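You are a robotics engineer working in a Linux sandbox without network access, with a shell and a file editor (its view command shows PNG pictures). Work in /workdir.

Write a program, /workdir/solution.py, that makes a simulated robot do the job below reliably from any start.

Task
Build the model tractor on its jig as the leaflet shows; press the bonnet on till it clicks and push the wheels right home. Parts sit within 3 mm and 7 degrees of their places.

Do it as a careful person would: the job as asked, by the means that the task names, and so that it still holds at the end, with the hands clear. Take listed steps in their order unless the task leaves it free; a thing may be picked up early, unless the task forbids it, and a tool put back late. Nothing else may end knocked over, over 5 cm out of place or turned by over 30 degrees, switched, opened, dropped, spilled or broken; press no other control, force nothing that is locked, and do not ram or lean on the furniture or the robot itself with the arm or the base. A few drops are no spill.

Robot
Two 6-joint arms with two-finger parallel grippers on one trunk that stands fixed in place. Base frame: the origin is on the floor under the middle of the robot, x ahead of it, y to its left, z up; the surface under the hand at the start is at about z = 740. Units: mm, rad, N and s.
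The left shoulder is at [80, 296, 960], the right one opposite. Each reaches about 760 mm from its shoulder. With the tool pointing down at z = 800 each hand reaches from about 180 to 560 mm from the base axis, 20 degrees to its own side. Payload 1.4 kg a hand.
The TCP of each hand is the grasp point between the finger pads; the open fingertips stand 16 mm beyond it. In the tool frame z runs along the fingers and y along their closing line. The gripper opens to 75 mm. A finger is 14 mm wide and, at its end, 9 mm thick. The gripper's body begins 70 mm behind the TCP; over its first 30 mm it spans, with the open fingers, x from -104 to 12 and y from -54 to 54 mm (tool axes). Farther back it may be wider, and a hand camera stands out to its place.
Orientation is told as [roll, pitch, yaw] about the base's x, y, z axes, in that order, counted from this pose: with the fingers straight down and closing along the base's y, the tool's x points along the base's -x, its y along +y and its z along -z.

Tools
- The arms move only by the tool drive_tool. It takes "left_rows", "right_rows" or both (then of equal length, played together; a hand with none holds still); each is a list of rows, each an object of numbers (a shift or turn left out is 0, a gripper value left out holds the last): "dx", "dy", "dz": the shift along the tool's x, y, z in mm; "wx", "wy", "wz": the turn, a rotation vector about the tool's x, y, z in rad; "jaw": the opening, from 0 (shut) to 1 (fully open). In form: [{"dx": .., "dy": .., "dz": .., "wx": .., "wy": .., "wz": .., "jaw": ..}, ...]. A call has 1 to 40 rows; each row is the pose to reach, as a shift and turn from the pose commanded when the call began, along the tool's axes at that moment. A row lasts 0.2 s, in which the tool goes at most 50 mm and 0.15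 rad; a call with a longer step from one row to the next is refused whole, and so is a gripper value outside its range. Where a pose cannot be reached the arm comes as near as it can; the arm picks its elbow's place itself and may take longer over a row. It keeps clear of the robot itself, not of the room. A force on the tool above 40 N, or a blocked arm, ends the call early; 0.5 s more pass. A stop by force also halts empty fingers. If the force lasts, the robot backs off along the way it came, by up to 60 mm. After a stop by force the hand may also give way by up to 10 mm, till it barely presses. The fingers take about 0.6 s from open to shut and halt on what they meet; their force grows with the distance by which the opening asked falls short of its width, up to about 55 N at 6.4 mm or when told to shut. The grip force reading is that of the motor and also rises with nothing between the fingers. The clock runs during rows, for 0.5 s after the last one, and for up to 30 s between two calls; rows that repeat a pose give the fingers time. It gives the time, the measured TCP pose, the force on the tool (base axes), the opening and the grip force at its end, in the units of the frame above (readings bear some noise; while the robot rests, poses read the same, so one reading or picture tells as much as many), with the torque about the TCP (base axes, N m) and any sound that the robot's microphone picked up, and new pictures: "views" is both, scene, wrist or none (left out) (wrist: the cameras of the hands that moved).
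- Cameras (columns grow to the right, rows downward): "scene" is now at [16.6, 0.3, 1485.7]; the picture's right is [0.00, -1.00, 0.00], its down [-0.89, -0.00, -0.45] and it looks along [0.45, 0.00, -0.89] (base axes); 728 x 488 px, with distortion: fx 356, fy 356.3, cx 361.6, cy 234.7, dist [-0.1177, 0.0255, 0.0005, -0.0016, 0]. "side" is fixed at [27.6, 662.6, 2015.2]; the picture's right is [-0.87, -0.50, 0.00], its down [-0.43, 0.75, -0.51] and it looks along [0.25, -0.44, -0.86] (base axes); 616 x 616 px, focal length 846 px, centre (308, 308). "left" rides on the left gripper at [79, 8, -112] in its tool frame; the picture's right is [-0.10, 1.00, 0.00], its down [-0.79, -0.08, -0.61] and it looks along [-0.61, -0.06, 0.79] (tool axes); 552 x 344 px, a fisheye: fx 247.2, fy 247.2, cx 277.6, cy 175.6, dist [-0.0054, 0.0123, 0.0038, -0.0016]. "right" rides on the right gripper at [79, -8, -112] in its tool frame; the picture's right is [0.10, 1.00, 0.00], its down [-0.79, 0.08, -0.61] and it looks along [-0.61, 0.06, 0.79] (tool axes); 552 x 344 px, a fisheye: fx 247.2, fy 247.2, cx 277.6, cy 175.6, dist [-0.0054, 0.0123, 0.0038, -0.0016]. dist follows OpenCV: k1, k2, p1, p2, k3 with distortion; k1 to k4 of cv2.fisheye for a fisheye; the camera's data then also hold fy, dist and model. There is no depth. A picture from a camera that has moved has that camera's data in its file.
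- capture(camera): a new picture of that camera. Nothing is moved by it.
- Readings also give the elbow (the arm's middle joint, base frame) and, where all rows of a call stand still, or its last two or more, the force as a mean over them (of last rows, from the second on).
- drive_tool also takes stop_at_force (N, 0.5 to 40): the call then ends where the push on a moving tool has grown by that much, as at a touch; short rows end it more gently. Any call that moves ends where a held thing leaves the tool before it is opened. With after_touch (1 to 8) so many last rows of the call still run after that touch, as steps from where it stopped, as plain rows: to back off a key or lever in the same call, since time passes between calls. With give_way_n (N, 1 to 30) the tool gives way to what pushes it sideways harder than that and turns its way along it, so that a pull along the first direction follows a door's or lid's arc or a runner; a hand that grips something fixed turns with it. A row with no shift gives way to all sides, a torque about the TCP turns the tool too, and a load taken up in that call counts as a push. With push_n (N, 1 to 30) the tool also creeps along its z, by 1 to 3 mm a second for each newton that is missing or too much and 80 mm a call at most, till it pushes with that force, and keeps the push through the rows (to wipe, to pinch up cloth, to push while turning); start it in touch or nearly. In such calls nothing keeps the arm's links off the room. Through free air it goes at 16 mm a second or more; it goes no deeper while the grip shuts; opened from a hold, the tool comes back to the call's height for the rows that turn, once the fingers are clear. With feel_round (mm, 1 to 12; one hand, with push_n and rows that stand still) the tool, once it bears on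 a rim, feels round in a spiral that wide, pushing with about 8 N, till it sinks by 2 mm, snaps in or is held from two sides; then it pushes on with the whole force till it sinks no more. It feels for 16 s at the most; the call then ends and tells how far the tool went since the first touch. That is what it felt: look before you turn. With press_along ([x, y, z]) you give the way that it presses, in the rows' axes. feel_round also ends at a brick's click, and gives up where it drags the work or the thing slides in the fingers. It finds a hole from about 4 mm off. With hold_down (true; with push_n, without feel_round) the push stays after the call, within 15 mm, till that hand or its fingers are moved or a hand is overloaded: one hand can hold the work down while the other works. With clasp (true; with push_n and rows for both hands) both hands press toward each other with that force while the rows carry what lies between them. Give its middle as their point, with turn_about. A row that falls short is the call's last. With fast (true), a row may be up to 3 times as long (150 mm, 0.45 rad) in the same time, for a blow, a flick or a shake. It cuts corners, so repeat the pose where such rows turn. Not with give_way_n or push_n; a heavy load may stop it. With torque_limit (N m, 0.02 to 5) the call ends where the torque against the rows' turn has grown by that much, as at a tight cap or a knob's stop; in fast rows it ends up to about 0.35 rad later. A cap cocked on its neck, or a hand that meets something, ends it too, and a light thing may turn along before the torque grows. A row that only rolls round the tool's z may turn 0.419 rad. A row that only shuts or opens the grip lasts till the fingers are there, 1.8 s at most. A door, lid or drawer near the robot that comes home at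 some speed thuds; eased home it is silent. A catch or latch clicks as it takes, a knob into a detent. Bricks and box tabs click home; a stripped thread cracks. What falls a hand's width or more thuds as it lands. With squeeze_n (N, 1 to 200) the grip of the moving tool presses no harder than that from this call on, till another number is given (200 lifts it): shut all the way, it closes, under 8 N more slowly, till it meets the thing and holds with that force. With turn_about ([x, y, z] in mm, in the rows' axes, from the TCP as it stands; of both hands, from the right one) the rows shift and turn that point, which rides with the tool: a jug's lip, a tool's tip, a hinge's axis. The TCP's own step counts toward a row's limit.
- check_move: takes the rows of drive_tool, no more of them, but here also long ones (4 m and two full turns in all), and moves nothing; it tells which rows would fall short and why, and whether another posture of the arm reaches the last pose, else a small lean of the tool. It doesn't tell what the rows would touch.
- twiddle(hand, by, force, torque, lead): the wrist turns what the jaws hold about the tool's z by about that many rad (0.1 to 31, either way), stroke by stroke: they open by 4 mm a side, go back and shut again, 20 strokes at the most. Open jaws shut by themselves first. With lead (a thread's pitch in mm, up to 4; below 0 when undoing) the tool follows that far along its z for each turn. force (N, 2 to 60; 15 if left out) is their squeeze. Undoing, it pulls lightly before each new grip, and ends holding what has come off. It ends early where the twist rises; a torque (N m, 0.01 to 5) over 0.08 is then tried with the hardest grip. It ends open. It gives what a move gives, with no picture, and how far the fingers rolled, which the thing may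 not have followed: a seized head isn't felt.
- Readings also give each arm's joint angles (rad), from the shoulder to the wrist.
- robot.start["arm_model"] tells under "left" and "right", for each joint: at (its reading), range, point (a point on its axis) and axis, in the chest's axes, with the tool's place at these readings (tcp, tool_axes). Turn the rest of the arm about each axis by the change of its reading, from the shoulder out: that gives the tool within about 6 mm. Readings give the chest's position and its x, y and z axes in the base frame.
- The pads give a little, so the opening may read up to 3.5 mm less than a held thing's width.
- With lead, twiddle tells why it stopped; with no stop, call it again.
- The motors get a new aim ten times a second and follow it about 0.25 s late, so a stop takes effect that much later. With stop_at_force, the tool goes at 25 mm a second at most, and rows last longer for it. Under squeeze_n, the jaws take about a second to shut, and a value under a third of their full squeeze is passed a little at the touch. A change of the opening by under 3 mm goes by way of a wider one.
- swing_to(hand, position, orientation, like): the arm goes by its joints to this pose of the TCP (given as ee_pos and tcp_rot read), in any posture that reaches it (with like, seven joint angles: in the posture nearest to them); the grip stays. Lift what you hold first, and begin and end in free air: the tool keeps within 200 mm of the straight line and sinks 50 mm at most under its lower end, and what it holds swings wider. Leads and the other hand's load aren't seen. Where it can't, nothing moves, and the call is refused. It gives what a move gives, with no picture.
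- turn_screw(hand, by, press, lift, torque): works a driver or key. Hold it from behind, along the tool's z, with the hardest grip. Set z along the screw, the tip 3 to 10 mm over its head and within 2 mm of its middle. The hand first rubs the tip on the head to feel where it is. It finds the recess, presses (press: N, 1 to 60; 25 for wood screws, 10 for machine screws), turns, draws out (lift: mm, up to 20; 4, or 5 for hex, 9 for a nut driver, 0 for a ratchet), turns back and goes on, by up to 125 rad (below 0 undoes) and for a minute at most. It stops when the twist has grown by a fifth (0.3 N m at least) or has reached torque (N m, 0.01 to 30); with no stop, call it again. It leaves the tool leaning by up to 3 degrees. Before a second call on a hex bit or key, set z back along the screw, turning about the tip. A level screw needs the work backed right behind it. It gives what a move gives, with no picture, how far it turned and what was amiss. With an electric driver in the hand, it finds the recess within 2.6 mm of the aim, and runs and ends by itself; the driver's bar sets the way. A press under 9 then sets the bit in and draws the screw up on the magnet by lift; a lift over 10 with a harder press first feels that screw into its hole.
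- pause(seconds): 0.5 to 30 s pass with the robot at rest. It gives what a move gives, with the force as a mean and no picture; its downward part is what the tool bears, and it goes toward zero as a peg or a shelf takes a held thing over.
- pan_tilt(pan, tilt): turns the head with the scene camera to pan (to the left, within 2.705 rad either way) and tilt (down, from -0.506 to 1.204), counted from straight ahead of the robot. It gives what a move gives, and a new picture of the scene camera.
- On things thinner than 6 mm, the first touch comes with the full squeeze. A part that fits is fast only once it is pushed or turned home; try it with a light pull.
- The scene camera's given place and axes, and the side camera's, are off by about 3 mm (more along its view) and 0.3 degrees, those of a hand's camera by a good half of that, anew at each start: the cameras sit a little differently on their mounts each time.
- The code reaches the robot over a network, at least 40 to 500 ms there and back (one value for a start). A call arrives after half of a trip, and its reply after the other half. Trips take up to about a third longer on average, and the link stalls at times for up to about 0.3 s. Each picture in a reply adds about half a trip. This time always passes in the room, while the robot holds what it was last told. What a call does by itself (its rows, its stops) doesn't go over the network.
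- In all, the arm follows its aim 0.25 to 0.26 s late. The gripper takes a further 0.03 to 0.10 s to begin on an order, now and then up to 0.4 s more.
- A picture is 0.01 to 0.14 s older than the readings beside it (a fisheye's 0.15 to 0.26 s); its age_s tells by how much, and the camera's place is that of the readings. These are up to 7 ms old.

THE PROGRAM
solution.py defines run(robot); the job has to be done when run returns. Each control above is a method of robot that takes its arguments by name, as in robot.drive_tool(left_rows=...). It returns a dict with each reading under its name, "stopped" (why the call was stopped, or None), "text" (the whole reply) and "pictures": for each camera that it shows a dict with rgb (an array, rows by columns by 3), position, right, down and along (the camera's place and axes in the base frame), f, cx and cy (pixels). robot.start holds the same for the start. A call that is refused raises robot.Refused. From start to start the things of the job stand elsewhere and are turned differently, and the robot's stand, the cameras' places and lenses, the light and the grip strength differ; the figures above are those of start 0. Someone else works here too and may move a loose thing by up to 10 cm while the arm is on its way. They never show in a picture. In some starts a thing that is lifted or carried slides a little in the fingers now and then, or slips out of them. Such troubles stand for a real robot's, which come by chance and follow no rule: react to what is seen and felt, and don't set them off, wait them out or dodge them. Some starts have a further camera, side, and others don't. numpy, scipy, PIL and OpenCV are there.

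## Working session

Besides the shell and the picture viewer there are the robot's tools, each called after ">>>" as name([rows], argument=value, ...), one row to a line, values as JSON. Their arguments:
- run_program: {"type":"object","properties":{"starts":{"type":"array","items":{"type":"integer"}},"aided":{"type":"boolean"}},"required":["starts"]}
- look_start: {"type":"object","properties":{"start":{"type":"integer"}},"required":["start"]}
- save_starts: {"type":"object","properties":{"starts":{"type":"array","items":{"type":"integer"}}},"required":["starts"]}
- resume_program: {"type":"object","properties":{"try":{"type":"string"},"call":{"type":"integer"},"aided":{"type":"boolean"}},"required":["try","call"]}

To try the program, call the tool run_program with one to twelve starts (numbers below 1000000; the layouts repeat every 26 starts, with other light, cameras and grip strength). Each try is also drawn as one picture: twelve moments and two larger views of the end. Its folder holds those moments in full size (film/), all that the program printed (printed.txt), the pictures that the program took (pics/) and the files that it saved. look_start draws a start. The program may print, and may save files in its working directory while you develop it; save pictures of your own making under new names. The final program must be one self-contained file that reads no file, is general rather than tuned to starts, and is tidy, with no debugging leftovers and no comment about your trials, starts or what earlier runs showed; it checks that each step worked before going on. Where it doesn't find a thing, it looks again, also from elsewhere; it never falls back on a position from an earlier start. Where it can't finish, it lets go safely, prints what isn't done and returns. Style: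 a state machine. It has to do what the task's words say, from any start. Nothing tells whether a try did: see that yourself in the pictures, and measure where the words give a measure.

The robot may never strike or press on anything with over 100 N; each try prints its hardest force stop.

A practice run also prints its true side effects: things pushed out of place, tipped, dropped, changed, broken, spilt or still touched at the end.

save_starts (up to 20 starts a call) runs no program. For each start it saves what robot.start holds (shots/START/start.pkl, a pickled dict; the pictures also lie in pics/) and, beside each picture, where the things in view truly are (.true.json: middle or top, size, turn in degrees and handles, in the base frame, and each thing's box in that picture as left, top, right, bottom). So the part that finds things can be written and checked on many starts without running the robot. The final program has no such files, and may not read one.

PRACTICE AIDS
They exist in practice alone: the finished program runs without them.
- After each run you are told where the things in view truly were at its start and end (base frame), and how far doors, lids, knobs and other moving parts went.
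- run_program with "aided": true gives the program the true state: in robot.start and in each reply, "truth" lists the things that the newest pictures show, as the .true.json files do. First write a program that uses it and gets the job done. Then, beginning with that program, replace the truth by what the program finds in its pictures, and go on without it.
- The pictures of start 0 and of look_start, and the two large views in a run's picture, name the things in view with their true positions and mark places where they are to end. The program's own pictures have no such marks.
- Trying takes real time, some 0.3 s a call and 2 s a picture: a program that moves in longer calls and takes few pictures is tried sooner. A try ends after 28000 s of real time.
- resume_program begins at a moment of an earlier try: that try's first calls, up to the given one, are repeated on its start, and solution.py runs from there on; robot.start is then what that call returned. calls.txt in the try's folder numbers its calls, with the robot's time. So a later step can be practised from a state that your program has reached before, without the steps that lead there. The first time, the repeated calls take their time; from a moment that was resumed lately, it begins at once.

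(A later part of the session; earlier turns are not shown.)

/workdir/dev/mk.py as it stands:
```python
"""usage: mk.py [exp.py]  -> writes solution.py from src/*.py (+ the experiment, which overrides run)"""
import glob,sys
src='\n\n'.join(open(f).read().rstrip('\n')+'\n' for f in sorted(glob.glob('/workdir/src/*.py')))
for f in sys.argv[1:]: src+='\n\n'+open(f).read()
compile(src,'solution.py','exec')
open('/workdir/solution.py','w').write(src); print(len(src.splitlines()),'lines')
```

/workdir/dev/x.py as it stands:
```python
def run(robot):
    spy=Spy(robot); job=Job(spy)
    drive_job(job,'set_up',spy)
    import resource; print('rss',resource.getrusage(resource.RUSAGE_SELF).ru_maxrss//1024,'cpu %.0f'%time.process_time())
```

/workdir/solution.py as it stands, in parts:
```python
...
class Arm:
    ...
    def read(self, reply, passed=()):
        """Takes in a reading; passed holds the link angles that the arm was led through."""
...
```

```bash
cd /workdir; cat src/90_job.py
```

```text
# ----------------------------------------------------------------------------------------------
# The job as a state machine: each state does one step, checks it, and names the state to follow
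# ----------------------------------------------------------------------------------------------
SETBACKS_PER_STEP, REPAIRS_PER_PART = 10, 3


class Job:
    def __init__(self, robot):
        self.cell = Cell(robot)
        self.survey, self.hands = Survey(self.cell), Hands(self.cell)
        self.todo, self.repairs, self.setbacks = list(SLOTS), [], 0
        self.ready = self.clearing = False
        self.part = self.step = self.fitting = None

    def advance(self, state):
        try:
            return getattr(self, state)()
        except (Setback, self.cell.robot.Refused) as trouble:
            print(f'{state}: {trouble}')
            self.setbacks += 1
            return 'recover' if self.setbacks <= SETBACKS_PER_STEP else 'give_up'

    def set_up(self):
        cell, survey = self.cell, self.survey
        for arm in cell.arms:
            cell.follow(arm, [arm.home], 32)
        survey.find_board()
        survey.take_stock()
        for arm in cell.arms:
            survey.calibrate(arm)
        survey.find_chassis()
        self.ready = True
        return 'choose'

    def choose(self):
        cell, self.clearing = self.cell, False
        if not self.todo:
            return 'inspect'
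        self.survey.take_stock()
        parts = [thing for thing in cell.loose() if thing.kind == self.todo[0].kind]
        found = [thing for thing in parts if thing.place is not None]
        if not found:
            self.survey.search(parts[0])
            return 'choose'
        self.part = min(found, key=lambda thing: len(found) > 1 and Plan(cell, thing, self.todo[0]).price)
        return 'plan' if self.part.examined else 'examine'

    def examine(self):
        self.survey.examine(self.part)
        return 'plan'

    def plan(self):
        cell, part = self.cell, self.part
        if self.clearing:
            self.step = easiest_rest(cell, part) if part.hand else easiest_take(cell, part, EZ * LIFT)
        else:
            self.step = Plan(cell, part, self.todo[0]).step
        if self.step:
            return self.step.kind
        if self.clearing:
            return 'give_up'
        self.setbacks += 1
        return 'make_room' if self.setbacks <= SETBACKS_PER_STEP else 'give_up'

    def make_room(self):
        """No grasp will do: a held part is set down to be taken anew, else a neighbour in its way is set aside."""
        cell, part = self.cell, self.part
        self.clearing = True
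        if part.hand:
            return 'plan'
        neighbours = [thing for thing in cell.loose() if thing is not part and thing.place is not None]
        for thing in sorted(neighbours, key=lambda thing: size(thing.middle - part.middle))[:4]:
            place, thing.place = thing.place, None
            helps, thing.place = Plan(cell, part, self.todo[0]).step, place
            if helps:
                self.part = thing
                return 'plan' if thing.examined else 'examine'
        for arm in cell.arms:
            arm.letdowns = []
        part.examined = False
        raise Setback(f'no grasp takes the {part.kind} to its place')

    def take(self):
        self.hands.take(self.part, self.step)
        return 'plan'

    def hand_over(self):
        self.hands.hand_over(self.part, self.step)
        return 'plan'

    def put_down(self):
        self.hands.put_down(self.part, self.step.place)
        self.survey.examine(self.part)
        return 'choose' if self.clearing else 'plan'

    def insert(self):
        self.fitting = Fitting(self.hands, self.part, self.todo[0], self.step.place)
        self.fitting.approach()
        return 'enter'

    def enter(self):
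        self.fitting.enter()
        return 'push_home'

    def push_home(self):
        self.fitting.push_home()
        return 'release'

    def release(self):
        self.hands.let_go(self.part)
        if self.survey.seating(self.part, self.todo[0], self.fitting.look()) == 'home':
            return 'tick_off'
        return 'check'

    def check(self):
        """A closer look at a part that may or may not be in its slot."""
        part, slot = self.part, self.todo[0]
        pts = cube(self.cell.slot_pose(slot)[0][:3, 3], 15)
        views = self.survey.look_over(pts, ((0.3, -0.7, -0.7), (0.3, 0.7, -0.7)))
        verdict = self.survey.seating(part, slot, views)
        if verdict == 'away':
            part.forget()
            raise Setback(f'the {part.kind} is not in its slot')
        return 'tick_off' if verdict == 'home' or self.repairs.count(slot.name) >= REPAIRS_PER_PART else 'grip_again'

    def grip_again(self):
        cell, part, slot = self.cell, self.part, self.todo[0]
        print(f'the {part.kind} is not right home')
        self.repairs.append(slot.name)
        step = easiest_take(cell, part, cell.slot_pose(slot)[1])
        if step is None:
            return 'tick_off'
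        self.hands.grip(part, step)
        self.fitting = Fitting(self.hands, part, slot, cell.nearest_seat(slot, part.pose))
        return 'push_home'

    def tick_off(self):
        self.part.slot, self.part, self.setbacks = self.todo.pop(0), None, 0
        return 'choose'

    def inspect(self):
        """Looks the whole tractor over, and sees again to a part that has come out of place."""
        views = self.survey.look_over(cube((0, 0, 30), 70), ((0.7, 0, -0.7), (0, -0.7, -0.7), (0, 0.7, -0.7)))
        self.todo = [thing.slot for thing in self.cell.things[1:] if thing.slot and self.survey.seating(thing, thing.slot, views) != 'home']
        for thing in self.cell.things[1:]:
            if thing.slot in self.todo and self.repairs.count(thing.slot.name) < REPAIRS_PER_PART:
                self.repairs.append(thing.slot.name)
                self.todo, self.part, thing.slot = [thing.slot], thing, None
                return 'check'
        return 'finish'

    def recover(self):
        cell, part = self.cell, self.part
        for arm in cell.arms:
            self.hands.withdraw(arm)
        if not self.ready:
            return 'set_up'
        if part and part.hand:
            self.clearing |= not self.hands.finds_grip(part)
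            return 'plan'
        if part and part.place is not None and not part.examined:
            slot = self.todo[0]
            if apart(part.place, cell.slot_pose(slot)[0])[0] < slot.depth + 25:
                return 'check'
            if part.overview is None:
                part.forget()
        return 'choose'

    def give_up(self):
        """Sets down what is held, where it can."""
        for arm in self.cell.arms:
            with suppress(Setback, self.cell.robot.Refused):
                self.hands.withdraw(arm)
                held = self.cell.held_by(arm)
                step = held and easiest_rest(self.cell, held)
                if step:
                    self.hands.put_down(held, step.place)
        return 'finish'

    def finish(self):
        with suppress(Setback, self.cell.robot.Refused):
            self.cell.park(*self.cell.arms)
        print('not done: ' + '; '.join(slot.name for slot in self.todo) if self.todo else 'the tractor is built')


def run(robot):
    job, state = Job(robot), 'set_up'
    while state:
        state = job.advance(state)
```

```bash
cd /workdir; python3 dev/mk.py dev/hooks.py dev/x.py; python3 -c "import ast;ast.parse(open('solution.py').read())"; cat src/80_hands.py src/85_fitting.py
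```

```text
2662 lines
# ----------------------------------------------------------------------------------------------
# What the hands do with a part
# ----------------------------------------------------------------------------------------------
def held_leeway(arm, shift):
    """A held part can only slide and turn between the pads."""
    R = np.kron(np.eye(2), arm.tool[:3, :3])
    return R @ leeway((shift, 0.5, shift), (0.3, 1.5 * shift, 0.3)) @ R.T


class Hands:
    def __init__(self, cell):
        self.cell = cell

    def reach(self, arm, tool, way_out, length, within=2.0):
        """Brings the tool to a pose in free air."""
        stroke, aim = Stroke(arm, tool, way_out, length), tool
        for attempt in range(3):
            self.cell.strike(stroke, aim)
            miss = gap(arm.tool, tool)
            note('  reach', miss[:3], np.degrees(miss[3:]))
            if attempt == 0 and size(miss[:3]) < 3 * within:
                arm.learn_lags(stroke.ways)
            if size(miss[:3]) < within:
                return
            aim = nudged(aim, miss * min(1, 3 * within / size(miss[:3])))
        if size(miss[:3]) > 2 * within:
            raise Setback(f'the {arm.side} hand does not get to its place')

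    def grasp(self, arm, thing, step, doubt):
        """Closes a hand on a part, after a last look at it; gives the part's pose in the tool's frame."""
        cell, grasp, width = self.cell, step.grasp, step.width
        cell.travel(arm, arm.links_for(backed(thing.pose @ grasp @ step.lean))[0], open_for(width))
        fit = fit_edges(thing.shape, thing.pose, [cell.look(arm)], cell.bodies(thing), doubt)
        note('  refit', show(fit.pose, thing.pose), '%.2f %.0f' % (fit.share, fit.length), cell.robot.file)
        if fit.share < FAIR_SHARE and fit.length > 12:
            thing.examined = False
            raise Setback(f'the {thing.kind} is not where it was')
        tool = fit.pose @ grasp @ step.lean
        thing.place, thing.examined = fit.pose, False
        arm.errand = SimpleNamespace(tool=tool, back=backed(tool), opening=open_for(width))
        self.reach(arm, tool, -tool[:3, 2], BACK_OFF)
        cell.set_jaws(arm, 0)
        note('  width %.1f of %.1f' % (arm.opening, width), show(arm.tool, tool))
        if not width - 4.5 < arm.opening < width + 2:
            raise Setback(f'the {arm.side} hand has not got the {thing.kind} as meant')
        meant = inv(arm.tool) @ tool
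        return nudged(meant, np.r_[0, -meant[1, 3], 0, np.cross(meant[:3, 1], EY)]) @ inv(grasp)

    def grip(self, thing, step):
        self.cell.park(self.cell.other(step.arm))
        thing.place = step.place
        thing.hold(step.arm, self.grasp(step.arm, thing, step, leeway(0.7, 1)), step.width)

    def take(self, thing, step):
        cell, arm = self.cell, step.arm
        self.grip(thing, step)
        arm.errand.back = shifted(arm.tool, EZ * LIFT)
        cell.slide(arm, arm.errand.back)
        self.check_grip(thing)
        arm.errand = None

    def hand_over(self, thing, step):
        cell, giver, taker = self.cell, step.arm, self.cell.other(step.arm)
        cell.park(taker)
        cell.travel(giver, giver.links_for(step.tool)[0])
        self.check_grip(thing)
        grip = self.grasp(taker, thing, step, leeway(2.5, 1))
        opening = open_for(thing.width)
        thing.hold(taker, grip, step.width)
        taker.errand = None
        cell.set_jaws(giver, opening)
        cell.slide(giver, backed(giver.tool, 45))
        self.check_grip(thing)

    def put_down(self, thing, place):
        cell, arm = self.cell, thing.hand
        cell.park(cell.other(arm))
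        cell.travel(arm, arm.links_for(shifted(place, EZ * LIFT) @ inv(thing.grip))[0])
        self.check_grip(thing)
        tool = place @ inv(thing.grip)
        cell.press(arm, tool, thing.middle, -1.0 * EZ)
        note('  down', show(arm.tool, tool))
        self.let_go(thing)

    def let_go(self, thing):
        cell, arm = self.cell, thing.hand
        openings = open_for(thing.width, np.array([SPARE_TO_LEAVE, 14, 20, 28]))
        room = Obstacles(cell.bodies(thing)).distance(hand_bodies(np.array([arm.tool] * 4), openings))
        cell.ease(arm)
        thing.place, thing.hand = thing.pose, None
        cell.set_jaws(arm, openings[np.argmax(np.minimum(room, (openings - thing.width) / 3))])
        arm.errand = SimpleNamespace(tool=arm.tool, back=backed(arm.tool), opening=arm.opening)
        cell.slide(arm, arm.errand.back)
        arm.errand = None

    def withdraw(self, arm):
        """After a setback: takes a hand back into free air, and notes the pose that let it down."""
        cell, held, errand = self.cell, self.cell.held_by(arm), arm.errand
        if held and arm.opening < held.width - 6:
            held.drop()
        if errand:
            arm.errand = None
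            arm.letdowns.append(errand.tool)
            if not cell.held_by(arm):
                cell.set_jaws(arm, errand.opening)
            cell.slide(arm, errand.back)

    def measure_grip(self, thing, views, wide):
        """Finds how a held part lies between the fingers; gives the share of its edges that were found."""
        arm, others = thing.hand, self.cell.bodies(thing)
        prior = held_leeway(arm, 2.0 if wide else 0.5)
        down = unit(np.cross(arm.tool[:3, 1], np.cross(-EZ + 0.05 * arm.tool[:3, 2], arm.tool[:3, 1])))
        guesses = shifted(thing.pose, np.outer((0, 3.5, 7) if wide else (0,), down))
        fits = [fit_edges(thing.shape, guess, views, others, prior) for guess in guesses]
        fit = max(fits, key=lambda fit: fit.share - size(gap(thing.pose, fit.pose)[:3]) / 150)
        if wide:
            note('  grip', show(fit.pose, thing.pose), np.array([f.share for f in fits]) * 100, '%.0f' % fit.length, self.cell.robot.file)
        if fit.share >= FAIR_SHARE:
            thing.grip = inv(arm.tool) @ fit.pose
        return fit.share if fit.length > 12 else FAIR_SHARE

    def finds_grip(self, thing):
        """Looks for a held part that may have turned and slid far between the pads."""
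        arm, others = thing.hand, self.cell.bodies(thing)
        views, pads = [self.cell.look(arm)], arm.tool @ pose(9 * EZ)
        guesses = [pads @ spin(axis, angle) @ inv(pads) @ thing.pose
                   for axis, angles in ((EY, range(-30, 31, 10)), (EX, (-8, 8)), (EZ, (-8, 8))) for angle in angles]
        fit = max((fit_edges(thing.shape, guess, views, others, leeway(3, 4)) for guess in guesses), key=lambda fit: fit.share)
        note('  finds', show(fit.pose, thing.pose), '%.2f %.0f' % (fit.share, fit.length), self.cell.robot.file)
        if fit.share > FAIR_SHARE + 0.08:
            thing.grip = inv(arm.tool) @ fit.pose
        return fit.share > FAIR_SHARE + 0.08

    def check_grip(self, thing):
        if self.measure_grip(thing, [self.cell.look(thing.hand)], True) < FAIR_SHARE:
            raise Setback(f'the {thing.kind} is not in the hand as it should be')
# ----------------------------------------------------------------------------------------------
# Fitting a held part into its slot: short strokes, each aimed by what both hands' cameras show
# ----------------------------------------------------------------------------------------------
class Search:
    """Odds for where a hole truly lies, across the way in, from where the pictures put it."""

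    STEP = 0.15

    def __init__(self, way_out):
        first = unit(np.cross(way_out, EY))
        a, b = np.mgrid[-22:23, -22:23] * self.STEP
        self.places = a[..., None] * first + b[..., None] * np.cross(way_out, first)
        self.odds = (1 + (a * a + b * b) / 0.6) ** -2.2

    def missed_at(self, place):
        self.odds *= 0.15 + 0.85 / (1 + np.exp(np.minimum((0.55 - size(self.places - place)) / 0.12, 50)))

    @property
    def best(self):
        return self.places.reshape(-1, 3)[ndimage.gaussian_filter(self.odds, 0.55 / self.STEP, mode='constant').argmax()]


class Fitting:
    def __init__(self, hands, thing, slot, seat):
        self.hands, self.cell, self.thing, self.slot = hands, hands.cell, thing, slot
        self.arm, self.eyes, self.clicked = thing.hand, [thing.hand], False
        self.turn = inv(self.cell.slot_pose(slot)[0]) @ seat
        reachable = [hover for hover in HOVERS if self.arm.links_for(self.tool_at(slot.depth + hover))[1] > 0.06]
        self.hover = max(reachable, default=min(HOVERS))

    @property
    def way_out(self):
        return self.cell.slot_pose(self.slot)[1]

    @property
    def seat(self):
        """The chosen one of the poses, all alike, in which the part sits in its slot."""
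        return self.cell.slot_pose(self.slot)[0] @ self.turn

    def nose(self, T):
        return apply(T, -self.slot.nose * self.way_out @ self.seat[:3, :3])

    def offset(self):
        """How far the part's nose is from home: along the way out, and across it."""
        off = self.nose(self.thing.pose) - self.nose(self.seat)
        return off @ self.way_out, off - self.way_out * (off @ self.way_out)

    def tool_at(self, height, aside=0.0):
        return shifted(self.seat, self.way_out * height + aside) @ inv(self.thing.grip)

    def look(self):
        """New views from the hands, and from them the pose of what the part goes onto."""
        views = [self.cell.look(arm) for arm in self.eyes]
        self.cell.follow_base(self.cell.thing(self.slot.on), views)
        return views

    def watch(self, wide=False):
        views = self.look()
        share = self.hands.measure_grip(self.thing, views, wide)
        if share < FAIR_SHARE and not wide:
            share = self.hands.measure_grip(self.thing, views, True)
        if share < FAIR_SHARE:
            raise Setback(f'the {self.thing.kind} is not in the hand as it should be')
        return share

    def post_observer(self):
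        """Puts the other hand where it sees the part's leading side from a new direction, if it can."""
        cell, arm, thing, way_out, tool = self.cell, self.arm, self.thing, self.way_out, self.tool_at(0)
        skin = apply(shifted(self.seat, way_out * (self.slot.depth + 3)), thing.shape.skin)
        leading = skin[np.argsort(skin @ way_out)[:len(skin) // 2]]
        own = unit(leading.mean(0) - apply(arm.tool, arm.mount[:3, 3]))
        swept = [body for T in (tool, backed(tool)) for body in arm.bodies(arm.links_for(T)[0])]
        with suppress(Setback):
            self.eyes = [arm, cell.go_to_see([cell.other(arm)], leading[::len(leading) // 25], cell.bodies(thing),
                                             lambda d: 2 * np.abs(d @ own) + 1.5 * (d @ way_out) ** 2, 150, 330, swept)]

    def approach(self):
        cell, arm = self.cell, self.arm
        cell.park(cell.other(arm))
        cell.travel(arm, arm.links_for(self.tool_at(self.slot.depth + self.hover))[0])
        self.post_observer()
        self.watch(wide=True)

    def enter(self):
        """Brings the part's nose into the mouth of its slot."""
        cell, arm, depth, way_out = self.cell, self.arm, self.slot.depth, self.way_out
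        arm.errand = SimpleNamespace(tool=self.tool_at(0), back=arm.tool, opening=open_for(self.thing.width))
        stroke, search = Stroke(arm, self.tool_at(depth + 5), way_out, self.hover - 5), Search(way_out)
        cell.strike(stroke, stroke.goal)
        arm.learn_lags(stroke.ways)
        share = self.watch()
        bias = gap(stroke.goal, arm.tool)
        note('  hover', off(self.thing.pose, self.seat), '%.2f' % share, 'bias', bias[:3], np.degrees(bias[3:]), 'base', show(cell.chassis.pose), len(self.eyes))
        for strokes in range(2, 16):
            aim = nudged(self.tool_at(depth - 3.5, search.best), -bias)
            cell.strike(stroke, aim)
            share = self.watch()
            height, aside = self.offset()
            note('  peck', search.best, '%.1f' % (height - depth), aside, off(self.thing.pose, self.seat), '%.2f' % share, cell.robot.file)
            if height < depth - 1.8:
                return
            miss = gap(aim, arm.tool)[:3] - bias[:3]
            bias[:3] += (miss - way_out * (miss @ way_out)) / min(strokes, 3)
            search.missed_at(aside)
        raise Setback(f'the {self.thing.kind} does not go in')

    def push_home(self):
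        cell, slot = self.cell, self.slot
        for force in slot.force * np.array([1, 1.6, 2.2]):
            reply = cell.press(self.arm, self.tool_at(0), self.nose(self.thing.pose), -self.way_out * force)
            self.clicked |= any(sound in reply['text'] for sound in ('click', 'snap'))
            share = self.watch()
            note('  pressed %.0f' % force, off(self.thing.pose, self.seat), '%.2f' % share, reply[self.arm.side + '_force'], 'base', show(cell.chassis.pose), cell.robot.file)
            if self.offset()[0] < 0.8 and (self.clicked or not slot.clicks):
                return
```

>>> run_program(starts=[0,1,3,18], aided=true)

```text
start 0: the program ran to its end; ended at 2236 s after 867 calls; force stops 0; side effects: tractor board is still touched; picture: runs/026_start0/film.png
truly, at the start (base frame, mm): engine block middle [315.0, 376.0, 761.0], turned 39.0 degrees; radiator middle [581.0, 125.0, 770.0], turned 112.0 degrees; exhaust stack middle [475.0, 210.0, 776.0], turned -90.0 degrees; steering wheel middle [506.0, 369.0, 747.0], turned -12.0 degrees; tractor seat middle [282.0, 250.0, 759.0], turned 35.0 degrees; mudguard middle [570.0, 284.0, 759.0], turned -148.0 degrees; big rear wheel middle [340.0, -140.0, 791.0], turned -90.0 degrees; small front wheel middle [555.0, -85.0, 774.0], turned -90.0 degrees; mudguard middle [570.0, 193.0, 759.0], turned -140.0 degrees; big rear wheel middle [440.0, -200.0, 791.0], turned -90.0 degrees; small front wheel middle [555.0, -180.0, 774.0], turned -90.0 degrees; bonnet middle [384.0, 347.0, 766.0], turned 93.0 degrees; tractor chassis middle [420.0, 50.0, 816.0], turned -90.0 degrees; tractor kit board middle [455.0, 50.0, 769.0], turned -90.0 degrees
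truly, at the end (base frame, mm): engine block middle [335.0, 395.0, 755.0], turned 45.0 degrees; radiator middle [496.0, 107.0, 762.0], turned 86.0 degrees; exhaust stack middle [509.0, 138.0, 776.0], turned -118.0 degrees; steering wheel middle [522.0, 388.0, 746.0], turned 0.0 degrees; tractor seat middle [282.0, 250.0, 759.0], turned 35.0 degrees; mudguard middle [605.0, 214.0, 759.0], turned -148.0 degrees; big rear wheel middle [369.0, -206.0, 791.0], turned -91.0 degrees; small front wheel middle [585.0, -155.0, 774.0], turned -91.0 degrees; mudguard middle [605.0, 123.0, 759.0], turned -141.0 degrees; big rear wheel middle [468.0, -268.0, 791.0], turned -91.0 degrees; small front wheel middle [583.0, -250.0, 774.0], turned -91.0 degrees; bonnet middle [420.0, 280.0, 766.0], turned 92.0 degrees; tractor kit board middle [487.0, -18.0, 769.0], turned -91.0 degrees; tractor chassis middle [452.0, -18.0, 816.0], turned -91.0 degrees; tractor leaflet middle [787.0, 43.0, 873.0], turned -94.0 degrees
d of its reach
choose: the left hand is at the end of its reach
choose: the left hand is at the end of its reach
choose: the left hand is at the end of its reach
choose: the left hand is at the end of its reach
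SKIP mudguard, left
choose: the left hand is at the end of its reach
choose: the left hand is at the end of its reach
choose: the left hand is at the end of its reach
choose: the left hand is at the end of its reach
choose: the left hand is at the end of its reach
choose: the left hand is at the end of its reach
choose: the left hand is at the end of its reach
choose: the left hand is at the end of its reach
choose: the left hand is at the end of its reach
choose: the left hand is at the end of its reach
choose: the left hand is at the end of its reach
SKIP front wheel, right
choose: the left hand is at the end of its reach
choose: the left hand is at the end of its reach
choose: the left hand is at the end of its reach
choose: the left hand is at the end of its reach
choose: the left hand is at the end of its reach
choose: the left hand is at the end of its reach
choose: the left hand is at the end of its reach
choose: the left hand is at the end of its reach
choose: the left hand is at the end of its reach
choose: the left hand is at the end of its reach
choose: the left hand is at the end of its reach
SKIP front wheel, left
choose: the left hand is at the end of its reach
choose: the left hand is at the end of its reach
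choose: the left hand is at the end of its reach
choose: the left hand is at the end of its reach
choose: the left hand is at the end of its reach
choose: the left hand is at the end of its reach
choose: the left hand is at the end of its reach
choose: the left hand is at the end of its reach
choose: the left hand is at the end of its reach
choose: the left hand is at the end of its reach
choose: the left hand is at the end of its reach
SKIP rear wheel, right
choose: the left hand is at the end of its reach
choose: the left hand is at the end of its reach
choose: the left hand is at the end of its reach
choose: the left hand is at the end of its reach
choose: the left hand is at the end of its reach
choose: the left hand is at the end of its reach
choose: the left hand is at the end of its reach
choose: the left hand is at the end of its reach
choose: the left hand is at the end of its reach
choose: the left hand is at the end of its reach
choose: the left hand is at the end of its reach
not done: rear wheel, left
rss 304 cpu 198

start 1: the program ran to its end; ended at 2061 s after 780 calls; force stops 2, the hardest at 56 N; side effects: tr chassis tipped; tr chassis was pushed out of place; picture: runs/026_start1/film.png
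truly, at the start (base frame, mm): engine block middle [353.0, 58.0, 765.0], turned 46.0 degrees; radiator middle [503.0, 373.0, 760.0], turned -98.0 degrees; exhaust stack middle [525.0, 160.0, 776.0], turned -90.0 degrees; steering wheel middle [545.0, 309.0, 756.0], turned -3.0 degrees; tractor seat middle [392.0, 210.0, 769.0], turned -74.0 degrees; mudguard middle [415.0, 128.0, 759.0], turned -13.0 degrees; big rear wheel middle [390.0, -190.0, 791.0], turned -90.0 degrees; small front wheel middle [605.0, -135.0, 774.0], turned -90.0 degrees; mudguard middle [553.0, -178.0, 759.0], turned 138.0 degrees; big rear wheel middle [490.0, -250.0, 791.0], turned -90.0 degrees; small front wheel middle [605.0, -230.0, 774.0], turned -90.0 degrees; bonnet middle [508.0, 221.0, 766.0], turned 12.0 degrees; tractor chassis middle [470.0, 0.0, 816.0], turned -90.0 degrees; tractor kit board middle [505.0, 0.0, 769.0], turned -90.0 degrees
truly, at the end (base frame, mm): engine block middle [562.0, 92.0, 761.0], turned 8.0 degrees; radiator middle [528.0, 129.0, 762.0], turned 175.0 degrees; exhaust stack middle [550.0, 212.0, 756.0], turned 158.0 degrees; steering wheel middle [487.0, -14.0, 758.0], turned 39.0 degrees; tractor seat middle [634.0, 337.0, 765.0], turned -83.0 degrees; mudguard middle [527.0, -55.0, 771.0], turned -75.0 degrees; big rear wheel middle [478.0, -154.0, 767.0], turned -89.0 degrees; small front wheel middle [649.0, -95.0, 774.0], turned -89.0 degrees; mudguard middle [427.0, -66.0, 755.0], turned 94.0 degrees; big rear wheel middle [536.0, -213.0, 792.0], turned -89.0 degrees; small front wheel middle [651.0, -190.0, 774.0], turned -89.0 degrees; bonnet middle [578.0, 186.0, 768.0], turned 13.0 degrees; tractor kit board middle [546.0, 37.0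, 769.0], turned -89.0 degrees; tractor chassis middle [553.0, 128.0, 778.0], turned -3.0 degrees
end of its reach
choose: the right hand is at the end of its reach
choose: the right hand is at the end of its reach
choose: the right hand is at the end of its reach
SKIP mudguard, left
choose: the right hand is at the end of its reach
choose: the right hand is at the end of its reach
choose: the right hand is at the end of its reach
choose: the right hand is at the end of its reach
choose: the right hand is at the end of its reach
choose: the right hand is at the end of its reach
choose: the right hand is at the end of its reach
choose: the right hand is at the end of its reach
choose: the right hand is at the end of its reach
choose: the right hand is at the end of its reach
choose: the right hand is at the end of its reach
SKIP front wheel, right
choose: the right hand is at the end of its reach
choose: the right hand is at the end of its reach
choose: the right hand is at the end of its reach
choose: the right hand is at the end of its reach
choose: the right hand is at the end of its reach
choose: the right hand is at the end of its reach
choose: the right hand is at the end of its reach
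choose: the right hand is at the end of its reach
choose: the right hand is at the end of its reach
choose: the right hand is at the end of its reach
choose: the right hand is at the end of its reach
SKIP front wheel, left
choose: the right hand is at the end of its reach
choose: the right hand is at the end of its reach
choose: the right hand is at the end of its reach
choose: the right hand is at the end of its reach
choose: the right hand is at the end of its reach
choose: the right hand is at the end of its reach
choose: the right hand is at the end of its reach
choose: the right hand is at the end of its reach
choose: the right hand is at the end of its reach
choose: the right hand is at the end of its reach
choose: the right hand is at the end of its reach
SKIP rear wheel, right
choose: the right hand is at the end of its reach
choose: the right hand is at the end of its reach
choose: the right hand is at the end of its reach
choose: the right hand is at the end of its reach
choose: the right hand is at the end of its reach
choose: the right hand is at the end of its reach
choose: the right hand is at the end of its reach
choose: the right hand is at the end of its reach
choose: the right hand is at the end of its reach
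choose: the right hand is at the end of its reach
choose: the right hand is at the end of its reach
not done: rear wheel, left
rss 293 cpu 219

start 3: the program ran to its end; ended at 764 s after 374 calls; force stops 0; side effects: tractor leaflet is still touched; picture: runs/026_start3/film.png
truly, at the start (base frame, mm): engine block middle [444.0, 208.0, 765.0], turned -52.0 degrees; radiator middle [499.0, 31.0, 770.0], turned -165.0 degrees; exhaust stack middle [425.0, 110.0, 776.0], turned -90.0 degrees; steering wheel middle [330.0, 334.0, 746.0], turned 123.0 degrees; tractor seat middle [288.0, 248.0, 769.0], turned 74.0 degrees; mudguard middle [569.0, 159.0, 758.0], turned 90.0 degrees; big rear wheel middle [290.0, -240.0, 791.0], turned -90.0 degrees; small front wheel middle [505.0, -185.0, 774.0], turned -90.0 degrees; mudguard middle [541.0, -367.0, 757.0], turned 3.0 degrees; big rear wheel middle [390.0, -300.0, 791.0], turned -90.0 degrees; small front wheel middle [505.0, -280.0, 774.0], turned -90.0 degrees; bonnet middle [360.0, 174.0, 766.0], turned -109.0 degrees
truly, at the end (base frame, mm): engine block middle [370.0, -10.0, 811.0], turned -91.0 degrees; radiator middle [371.0, 31.0, 816.0], turned 90.0 degrees; exhaust stack middle [650.0, 136.0, 749.0], turned -148.0 degrees; steering wheel middle [330.0, 334.0, 746.0], turned 123.0 degrees; tractor seat middle [288.0, 248.0, 769.0], turned 74.0 degrees; mudguard middle [565.0, 161.0, 761.0], turned 83.0 degrees; big rear wheel middle [290.0, -240.0, 791.0], turned -90.0 degrees; small front wheel middle [505.0, -185.0, 774.0], turned -90.0 degrees; mudguard middle [541.0, -367.0, 757.0], turned 3.0 degrees; big rear wheel middle [390.0, -300.0, 792.0], turned -90.0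 degrees; small front wheel middle [505.0, -280.0, 774.0], turned -90.0 degrees; bonnet middle [370.0, -5.0, 838.0], turned -90.0 degrees; tractor leaflet middle [685.0, -54.0, 873.0], turned -87.0 degrees; tractor kit board middle [405.0, -50.0, 769.0], turned -90.0 degrees; tractor chassis middle [370.0, -50.0, 816.0], turned -90.0 degrees
nd of its reach
choose: the left hand is at the end of its reach
choose: the left hand is at the end of its reach
choose: the left hand is at the end of its reach
choose: the left hand is at the end of its reach
SKIP mudguard, left
choose: the left hand is at the end of its reach
choose: the left hand is at the end of its reach
choose: the left hand is at the end of its reach
choose: the left hand is at the end of its reach
choose: the left hand is at the end of its reach
choose: the left hand is at the end of its reach
choose: the left hand is at the end of its reach
choose: the left hand is at the end of its reach
choose: the left hand is at the end of its reach
choose: the left hand is at the end of its reach
choose: the left hand is at the end of its reach
SKIP front wheel, right
choose: the left hand is at the end of its reach
choose: the left hand is at the end of its reach
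choose: the left hand is at the end of its reach
choose: the left hand is at the end of its reach
choose: the left hand is at the end of its reach
choose: the left hand is at the end of its reach
choose: the left hand is at the end of its reach
choose: the left hand is at the end of its reach
choose: the left hand is at the end of its reach
choose: the left hand is at the end of its reach
choose: the left hand is at the end of its reach
SKIP front wheel, left
choose: the left hand is at the end of its reach
choose: the left hand is at the end of its reach
choose: the left hand is at the end of its reach
choose: the left hand is at the end of its reach
choose: the left hand is at the end of its reach
choose: the left hand is at the end of its reach
choose: the left hand is at the end of its reach
choose: the left hand is at the end of its reach
choose: the left hand is at the end of its reach
choose: the left hand is at the end of its reach
choose: the left hand is at the end of its reach
SKIP rear wheel, right
choose: the left hand is at the end of its reach
choose: the left hand is at the end of its reach
choose: the left hand is at the end of its reach
choose: the left hand is at the end of its reach
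choose: the left hand is at the end of its reach
choose: the left hand is at the end of its reach
choose: the left hand is at the end of its reach
choose: the left hand is at the end of its reach
choose: the left hand is at the end of its reach
choose: the left hand is at the end of its reach
choose: the left hand is at the end of its reach
not done: rear wheel, left
rss 321 cpu 91

start 18: the program ran to its end; ended at 1657 s after 504 calls; force stops 0; side effects: none; picture: runs/026_start18/film.png
truly, at the start (base frame, mm): engine block middle [396.0, 139.0, 765.0], turned 112.0 degrees; radiator middle [381.0, 222.0, 760.0], turned 138.0 degrees; exhaust stack middle [575.0, 210.0, 776.0], turned -90.0 degrees; steering wheel middle [565.0, 327.0, 756.0], turned 83.0 degrees; tractor seat middle [489.0, 351.0, 769.0], turned -26.0 degrees; mudguard middle [683.0, 255.0, 759.0], turned -73.0 degrees; big rear wheel middle [440.0, -140.0, 791.0], turned -90.0 degrees; small front wheel middle [655.0, -85.0, 774.0], turned -90.0 degrees; mudguard middle [408.0, 32.0, 759.0], turned 122.0 degrees; big rear wheel middle [540.0, -200.0, 791.0], turned -90.0 degrees; small front wheel middle [655.0, -180.0, 774.0], turned -90.0 degrees; bonnet middle [505.0, 256.0, 766.0], turned -90.0 degrees
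truly, at the end (base frame, mm): engine block middle [531.0, 85.0, 811.0], turned 91.0 degrees; radiator middle [530.0, 125.0, 816.0], turned 91.0 degrees; exhaust stack middle [532.0, 106.0, 870.0], turned -102.0 degrees; steering wheel middle [533.0, 28.0, 850.0], turned 30.0 degrees; tractor seat middle [533.0, -12.0, 833.0], turned -89.0 degrees; mudguard middle [497.0, -12.0, 829.0], turned 91.0 degrees; big rear wheel middle [457.0, -147.0, 791.0], turned -89.0 degrees; small front wheel middle [670.0, -87.0, 774.0], turned -89.0 degrees; mudguard middle [570.0, -10.0, 829.0], turned -89.0 degrees; big rear wheel middle [558.0, -205.0, 791.0], turned -88.0 degrees; small front wheel middle [673.0, -182.0, 774.0], turned -89.0 degrees; bonnet middle [531.0, 89.0, 838.0], turned -88.0 degrees
examine: the exhaust is not where it seemed to be
insert: the left hand has no clear way
insert: the left hand has no clear way
make_room: no grasp takes the front wheel to its place
make_room: no grasp takes the front wheel to its place
make_room: no grasp takes the front wheel to its place
make_room: no grasp takes the front wheel to its place
make_room: no grasp takes the front wheel to its place
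SKIP front wheel, right
make_room: no grasp takes the front wheel to its place
make_room: no grasp takes the front wheel to its place
make_room: no grasp takes the front wheel to its place
make_room: no grasp takes the front wheel to its place
make_room: no grasp takes the front wheel to its place
SKIP front wheel, left
make_room: no grasp takes the rear wheel to its place
make_room: no grasp takes the rear wheel to its place
make_room: no grasp takes the rear wheel to its place
make_room: no grasp takes the rear wheel to its place
make_room: no grasp takes the rear wheel to its place
SKIP rear wheel, right
make_room: no grasp takes the rear wheel to its place
make_room: no grasp takes the rear wheel to its place
make_room: no grasp takes the rear wheel to its place
make_room: no grasp takes the rear wheel to its place
make_room: no grasp takes the rear wheel to its place
not done: rear wheel, left
rss 316 cpu 365
```

```bash
cd /workdir; head -120 runs/026_start0/log.txt | cut -c1-230
```

```text
[0] set_up radiator
  board [-0. -0.] 0.00
holder rear wheel 0.59
holder rear wheel 0.68
holder front wheel 0.44
holder front wheel 0.54
holder exhaust 0.19
mount (-0.5 -1.4 -1.6|-0.1 -0.0 -0.0) 0.69
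mount (-1.3 1.0 0.5|0.0 -0.0 0.0) 0.70
    (set_up: cpu 8 real 54)
[24] choose radiator
  board [-0.1  0. ] 0.01
[25] examine radiator
  identify radiator radiator q0.83 e0.78 (161.5 75.0 0.1|-0.1 0.0 20.1)
  plan 0.0 take/left insert/left
[30] take radiator
  refit (-0.2 -0.8 -0.0|-0.3 0.1 0.2) 0.72 136 pics/045_left.png
  reach [-1.   0.5 -4.5] [0.3 0.3 0.1]
  reach [ 0.6  0.2 -0.1] [-0.   0.1 -0.1]
  width 22.7 of 23.8 (-0.7 1.1 -0.1|-0.6 -0.1 0.2)
  grip (-0.2 -1.4 -0.2|-0.1 -0.0 0.0) [65.6 65.7 65.4] 138 pics/051_left.png
  plan 0.0 insert/left
[37] insert radiator
   >> 39 right hand out of reach, approached as far as the arm can: row 22 (row 22: the arm would meet the other arm; short by 8.0 mm and 0.017 rad)
  grip (0.2 1.3 0.6|-0.7 -0.0 0.0) [67.7 67.6 67.4] 205 pics/056_right.png
[41] enter radiator
   >> 42 left hand out of reach, approached as far as the arm can: row 1 (row 1: the arm would meet the other arm; short by 15.0 mm and 0.087 rad)
  hover [3.0 -0.9 28.1|-1.1 -0.9 -0.2] 0.65 bias [ 2.5 -0.7 17.1] [-0.6 -0.9 -0.3] base (0.2 0.2 0.1|0.1 0.0 -0.1) 2
   >> 45 left hand out of reach, approached as far as the arm can: row 3 (row 3: the arm would meet the other arm; short by 6.0 mm and 0.017 rad)
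  peck [-0.  0.  0.] 22.4 [ 2.7 -1.6 -0. ] [2.7 -1.7 28.1|-1.0 -1.0 -0.4] 0.67 pics/063_right.png
  peck [-0.  0.  0.] 41.8 [ 7.7 -5.4 -0. ] [7.7 -5.4 47.6|-2.7 -3.3 -1.6] 0.65 pics/067_right.png
  peck [-0.  0.  0.] 41.2 [ 5.8 -3.9 -0. ] [5.8 -3.9 47.0|-2.6 -3.4 -1.4] 0.63 pics/070_right.png
  peck [-0.  0.  0.] 41.0 [ 4.7 -3.  -0. ] [4.7 -3.0 46.8|-2.7 -3.6 -1.5] 0.64 pics/074_right.png
  peck [-0.  0.  0.] 40.9 [ 4.  -3.1 -0. ] [4.0 -3.1 46.7|-3.1 -3.5 -1.3] 0.63 pics/077_right.png
  peck [-0.  0.  0.] 40.5 [ 3.2 -1.8 -0. ] [3.2 -1.9 46.3|-3.0 -3.5 -1.5] 0.63 pics/081_right.png
  peck [-0.  0.  0.] 41.0 [ 3.  -2.7 -0. ] [3.0 -2.7 46.8|-2.6 -3.6 -1.6] 0.64 pics/084_right.png
  peck [-0.  0.  0.] 40.6 [ 2.2 -2.2 -0. ] [2.2 -2.2 46.3|-2.5 -3.4 -1.2] 0.63 pics/088_right.png
  peck [-0.  0.  0.] 40.3 [ 2.2 -1.9 -0. ] [2.2 -1.9 46.0|-3.0 -3.5 -1.5] 0.64 pics/091_right.png
  peck [-0.  0.  0.] 41.0 [ 2.2 -1.9 -0. ] [2.2 -1.9 46.8|-2.6 -3.6 -1.5] 0.64 pics/095_right.png
  peck [-0.  0.  0.] 40.9 [ 2.5 -1.7 -0. ] [2.5 -1.7 46.7|-2.7 -3.5 -1.5] 0.64 pics/098_right.png
  peck [-0.  0.  0.] 41.0 [ 1.4 -1.8 -0. ] [1.5 -1.8 46.8|-3.0 -3.6 -1.4] 0.65 pics/102_right.png
  peck [-0.  0.  0.] 41.4 [ 2.2 -2.  -0. ] [2.2 -2.0 47.2|-3.1 -3.6 -1.5] 0.65 pics/105_right.png
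  peck [-0.  0.  0.] 41.0 [ 2.3 -1.5 -0. ] [2.3 -1.5 46.8|-3.1 -3.5 -1.3] 0.62 pics/109_right.png
!! enter: the radiator does not go in
[86] recover radiator
  finds (0.2 3.0 0.8|12.3 -0.8 -0.5) 0.76 92 pics/111_left.png
  plan 2.0 insert/left
[88] insert radiator
   >> 89 right hand out of reach, approached as far as the arm can: row 12 (row 12: joint 4 at its end (1 is at the shoulder); short by 9.0 mm and 0.017 rad)
   >> 91 right hand out of reach, approached as far as the arm can: row 5 (row 5: joint 4 at its end (1 is at the shoulder); short by 33.0 mm and 0.122 rad)
  grip (-0.1 -0.5 -0.3|1.5 -0.0 0.0) [70.4 70.  70.6] 188 pics/117_right.png
[93] enter radiator
  hover [6.3 -6.0 67.1|-3.7 -3.6 -1.9] 0.71 bias [ 4.7 -4.5 55.7] [-3.3 -3.5 -1.9] base (0.1 0.0 0.1|0.0 -0.0 0.1) 2
  peck [0. 0. 0.] 2.2 [ 5.4 -6.7 -0. ] [5.4 -6.7 8.0|-0.2 -0.5 0.6] 0.65 pics/124_right.png
  peck [0. 0. 0.] 0.5 [ 0.5 -2.  -0. ] [0.5 -2.0 6.3|-0.3 0.4 0.1] 0.67 pics/127_right.png
  peck [0. 0. 0.] 2.3 [ 3.2 -2.6  0. ] [3.2 -2.6 8.1|-0.4 -0.3 -0.2] 0.65 pics/130_right.png
  peck [0. 0. 0.] -1.8 [-0.3  1.1  0. ] [-0.3 1.1 4.0|0.0 0.2 0.1] 0.67 pics/134_right.png
[108] push_home radiator
  pressed 5 [-5.5 3.4 20.8|1.9 0.3 -0.6] 0.69 [2.3, 0.0, 0.5] base (0.1 -0.3 0.1|0.1 0.0 0.1) pics/137_right.png
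  pressed 8 [-6.5 17.2 14.8|3.9 0.5 0.1] 0.67 [1.2, 0.1, 2.8] base (0.1 -0.2 0.1|0.0 0.0 0.1) pics/140_right.png
  pressed 11 [-11.4 21.6 4.0|7.3 0.6 -0.6] 0.64 [-0.9, 0.9, 2.1] base (0.1 -0.2 0.1|0.0 -0.0 0.1) pics/144_right.png
[117] release radiator
  seating radiator [0.6 -2.3 3.3|4.6 0.0 -1.1] 0.51 125 pics/149_right.png
[122] check radiator
   >> 125 right hand out of reach, approached as far as the arm can: row 1 (row 1: joint 4 at its end (1 is at the shoulder); short by 26.0 mm and 0.14 rad)
  seating radiator [-0.9 0.1 -2.0|2.5 -3.5 0.0] 0.33 174 pics/153_right.png
!! check: the radiator is not in its slot
[126] recover radiator
[126] choose radiator
   >> 128 right hand out of reach, approached as far as the arm can: row 1 (row 1: joint 4 at its end (1 is at the shoulder); short by 39.0 mm and 0.07 rad)
  board [-0.1  0.1] -0.00
changed front wheel
changed exhaust
holder front wheel 0.00
holder exhaust 0.14
[129] examine radiator
   >> 130 right hand out of reach, approached as far as the arm can: row 9 (row 9: the arm would meet the robot's body; short by 13.0 mm and 0.052 rad) | the right forearm leant on something, up to 5 N
   >> 132 right hand out of reach, approached as far as the arm can: row 1 (row 1: the arm would meet the robot's body; short by 46.0 mm and 0.105 rad) | the right forearm leant on something, up to 5 N
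   >> 133 right hand out of reach, approached as far as the arm can: row 6 (row 6: joint 4 at its end (1 is at the shoulder); short by 12.0 mm and 0.017 rad)
  identify radiator radiator q0.00 e0.00 (292.3 -365.8 -4.1|90.0 0.0 0.0)
   >> 135 right hand out of reach, approached as far as the arm can: row 1 (row 1: joint 4 at its end (1 is at the shoulder); short by 22.0 mm and 0.052 rad)
  identify radiator radiator q0.00 e0.00 (292.4 -365.7 -4.1|90.0 0.0 0.0)
   >> 138 right hand out of reach, approached as far as the arm can: row 1 (row 1: joint 4 at its end (1 is at the shoulder); short by 12.0 mm and 0.017 rad)
  identify radiator radiator q0.00 e0.00 (292.9 -365.2 -4.1|90.0 0.0 0.0)
!! examine: the radiator is not where it seemed to be
[140] recover radiator
[140] choose radiator
   >> 142 right hand out of reach, approached as far as the arm can: row 1 (row 1: joint 4 at its end (1 is at the shoulder); short by 23.0 mm and 0.052 rad)
  board [-0.3 -0.1] -0.00
changed rear wheel
changed rear wheel
changed front wheel
changed front wheel
holder rear wheel 0.00
holder rear wheel 0.00
holder rear wheel 0.00
holder rear wheel 0.00
holder front wheel 0.00
holder front wheel 0.00
holder front wheel 0.00
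holder front wheel 0.00
   >> 145 right hand out of reach, approached as far as the arm can: row 4 (row 4: joint 4 at its end (1 is at the shoulder); short by 22.0 mm and 0.14 rad)
   >> 147 right hand out of reach, approached as far as the arm can: row 1 (row 1: joint 4 at its end (1 is at the shoulder); short by 43.0 mm and 0.035 rad)
[151] choose radiator
   >> 153 right hand out of reach, approached as far as the arm can: row 2 (row 2: joint 4 at its end (1 is at the shoulder); short by 16.0 mm and 0.122 rad)
  board [-0.1 -0. ] -0.01
changed rear wheel
changed rear wheel
changed radiator
holder rear wheel 0.58
holder rear wheel 0.00
[155] examine radiator
   >> 156 right hand out of reach, approached as far as the arm can: row 4 (row 4: joint 4 at its end (1 is at the shoulder); short by 6.0 mm and 0.035 rad)
   >> 159 right hand out of reach, approached as far as the arm can: row 1 (row 1: joint 4 at its end (1 is at the shoulder); short by 18.0 mm and 0.105 rad)
  identify radiator radiator q0.00 e0.00 (-103.0 -200.1 5.9|90.0 0.0 0.0)
   >> 161 right hand out of reach, approached as far as the arm can: row 1 (row 1: joint 4 at its end (1 is at the shoulder); short by 38.0 mm and 0.035 rad)
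  identify radiator radiator q0.00 e0.00 (-103.0 -200.1 5.9|90.0 0.0 0.0)
   >> 163 right hand out of reach, approached as far as the arm can: row 1 (row 1: joint 4 at its end (1 is at the shoulder); short by 30.0 mm and 0.122 rad)
  identify radiator radiator q0.00 e0.00 (-103.0 -200.1 5.9|90.0 0.0 0.0)
!! examine: the radiator is not where it seemed to be
```

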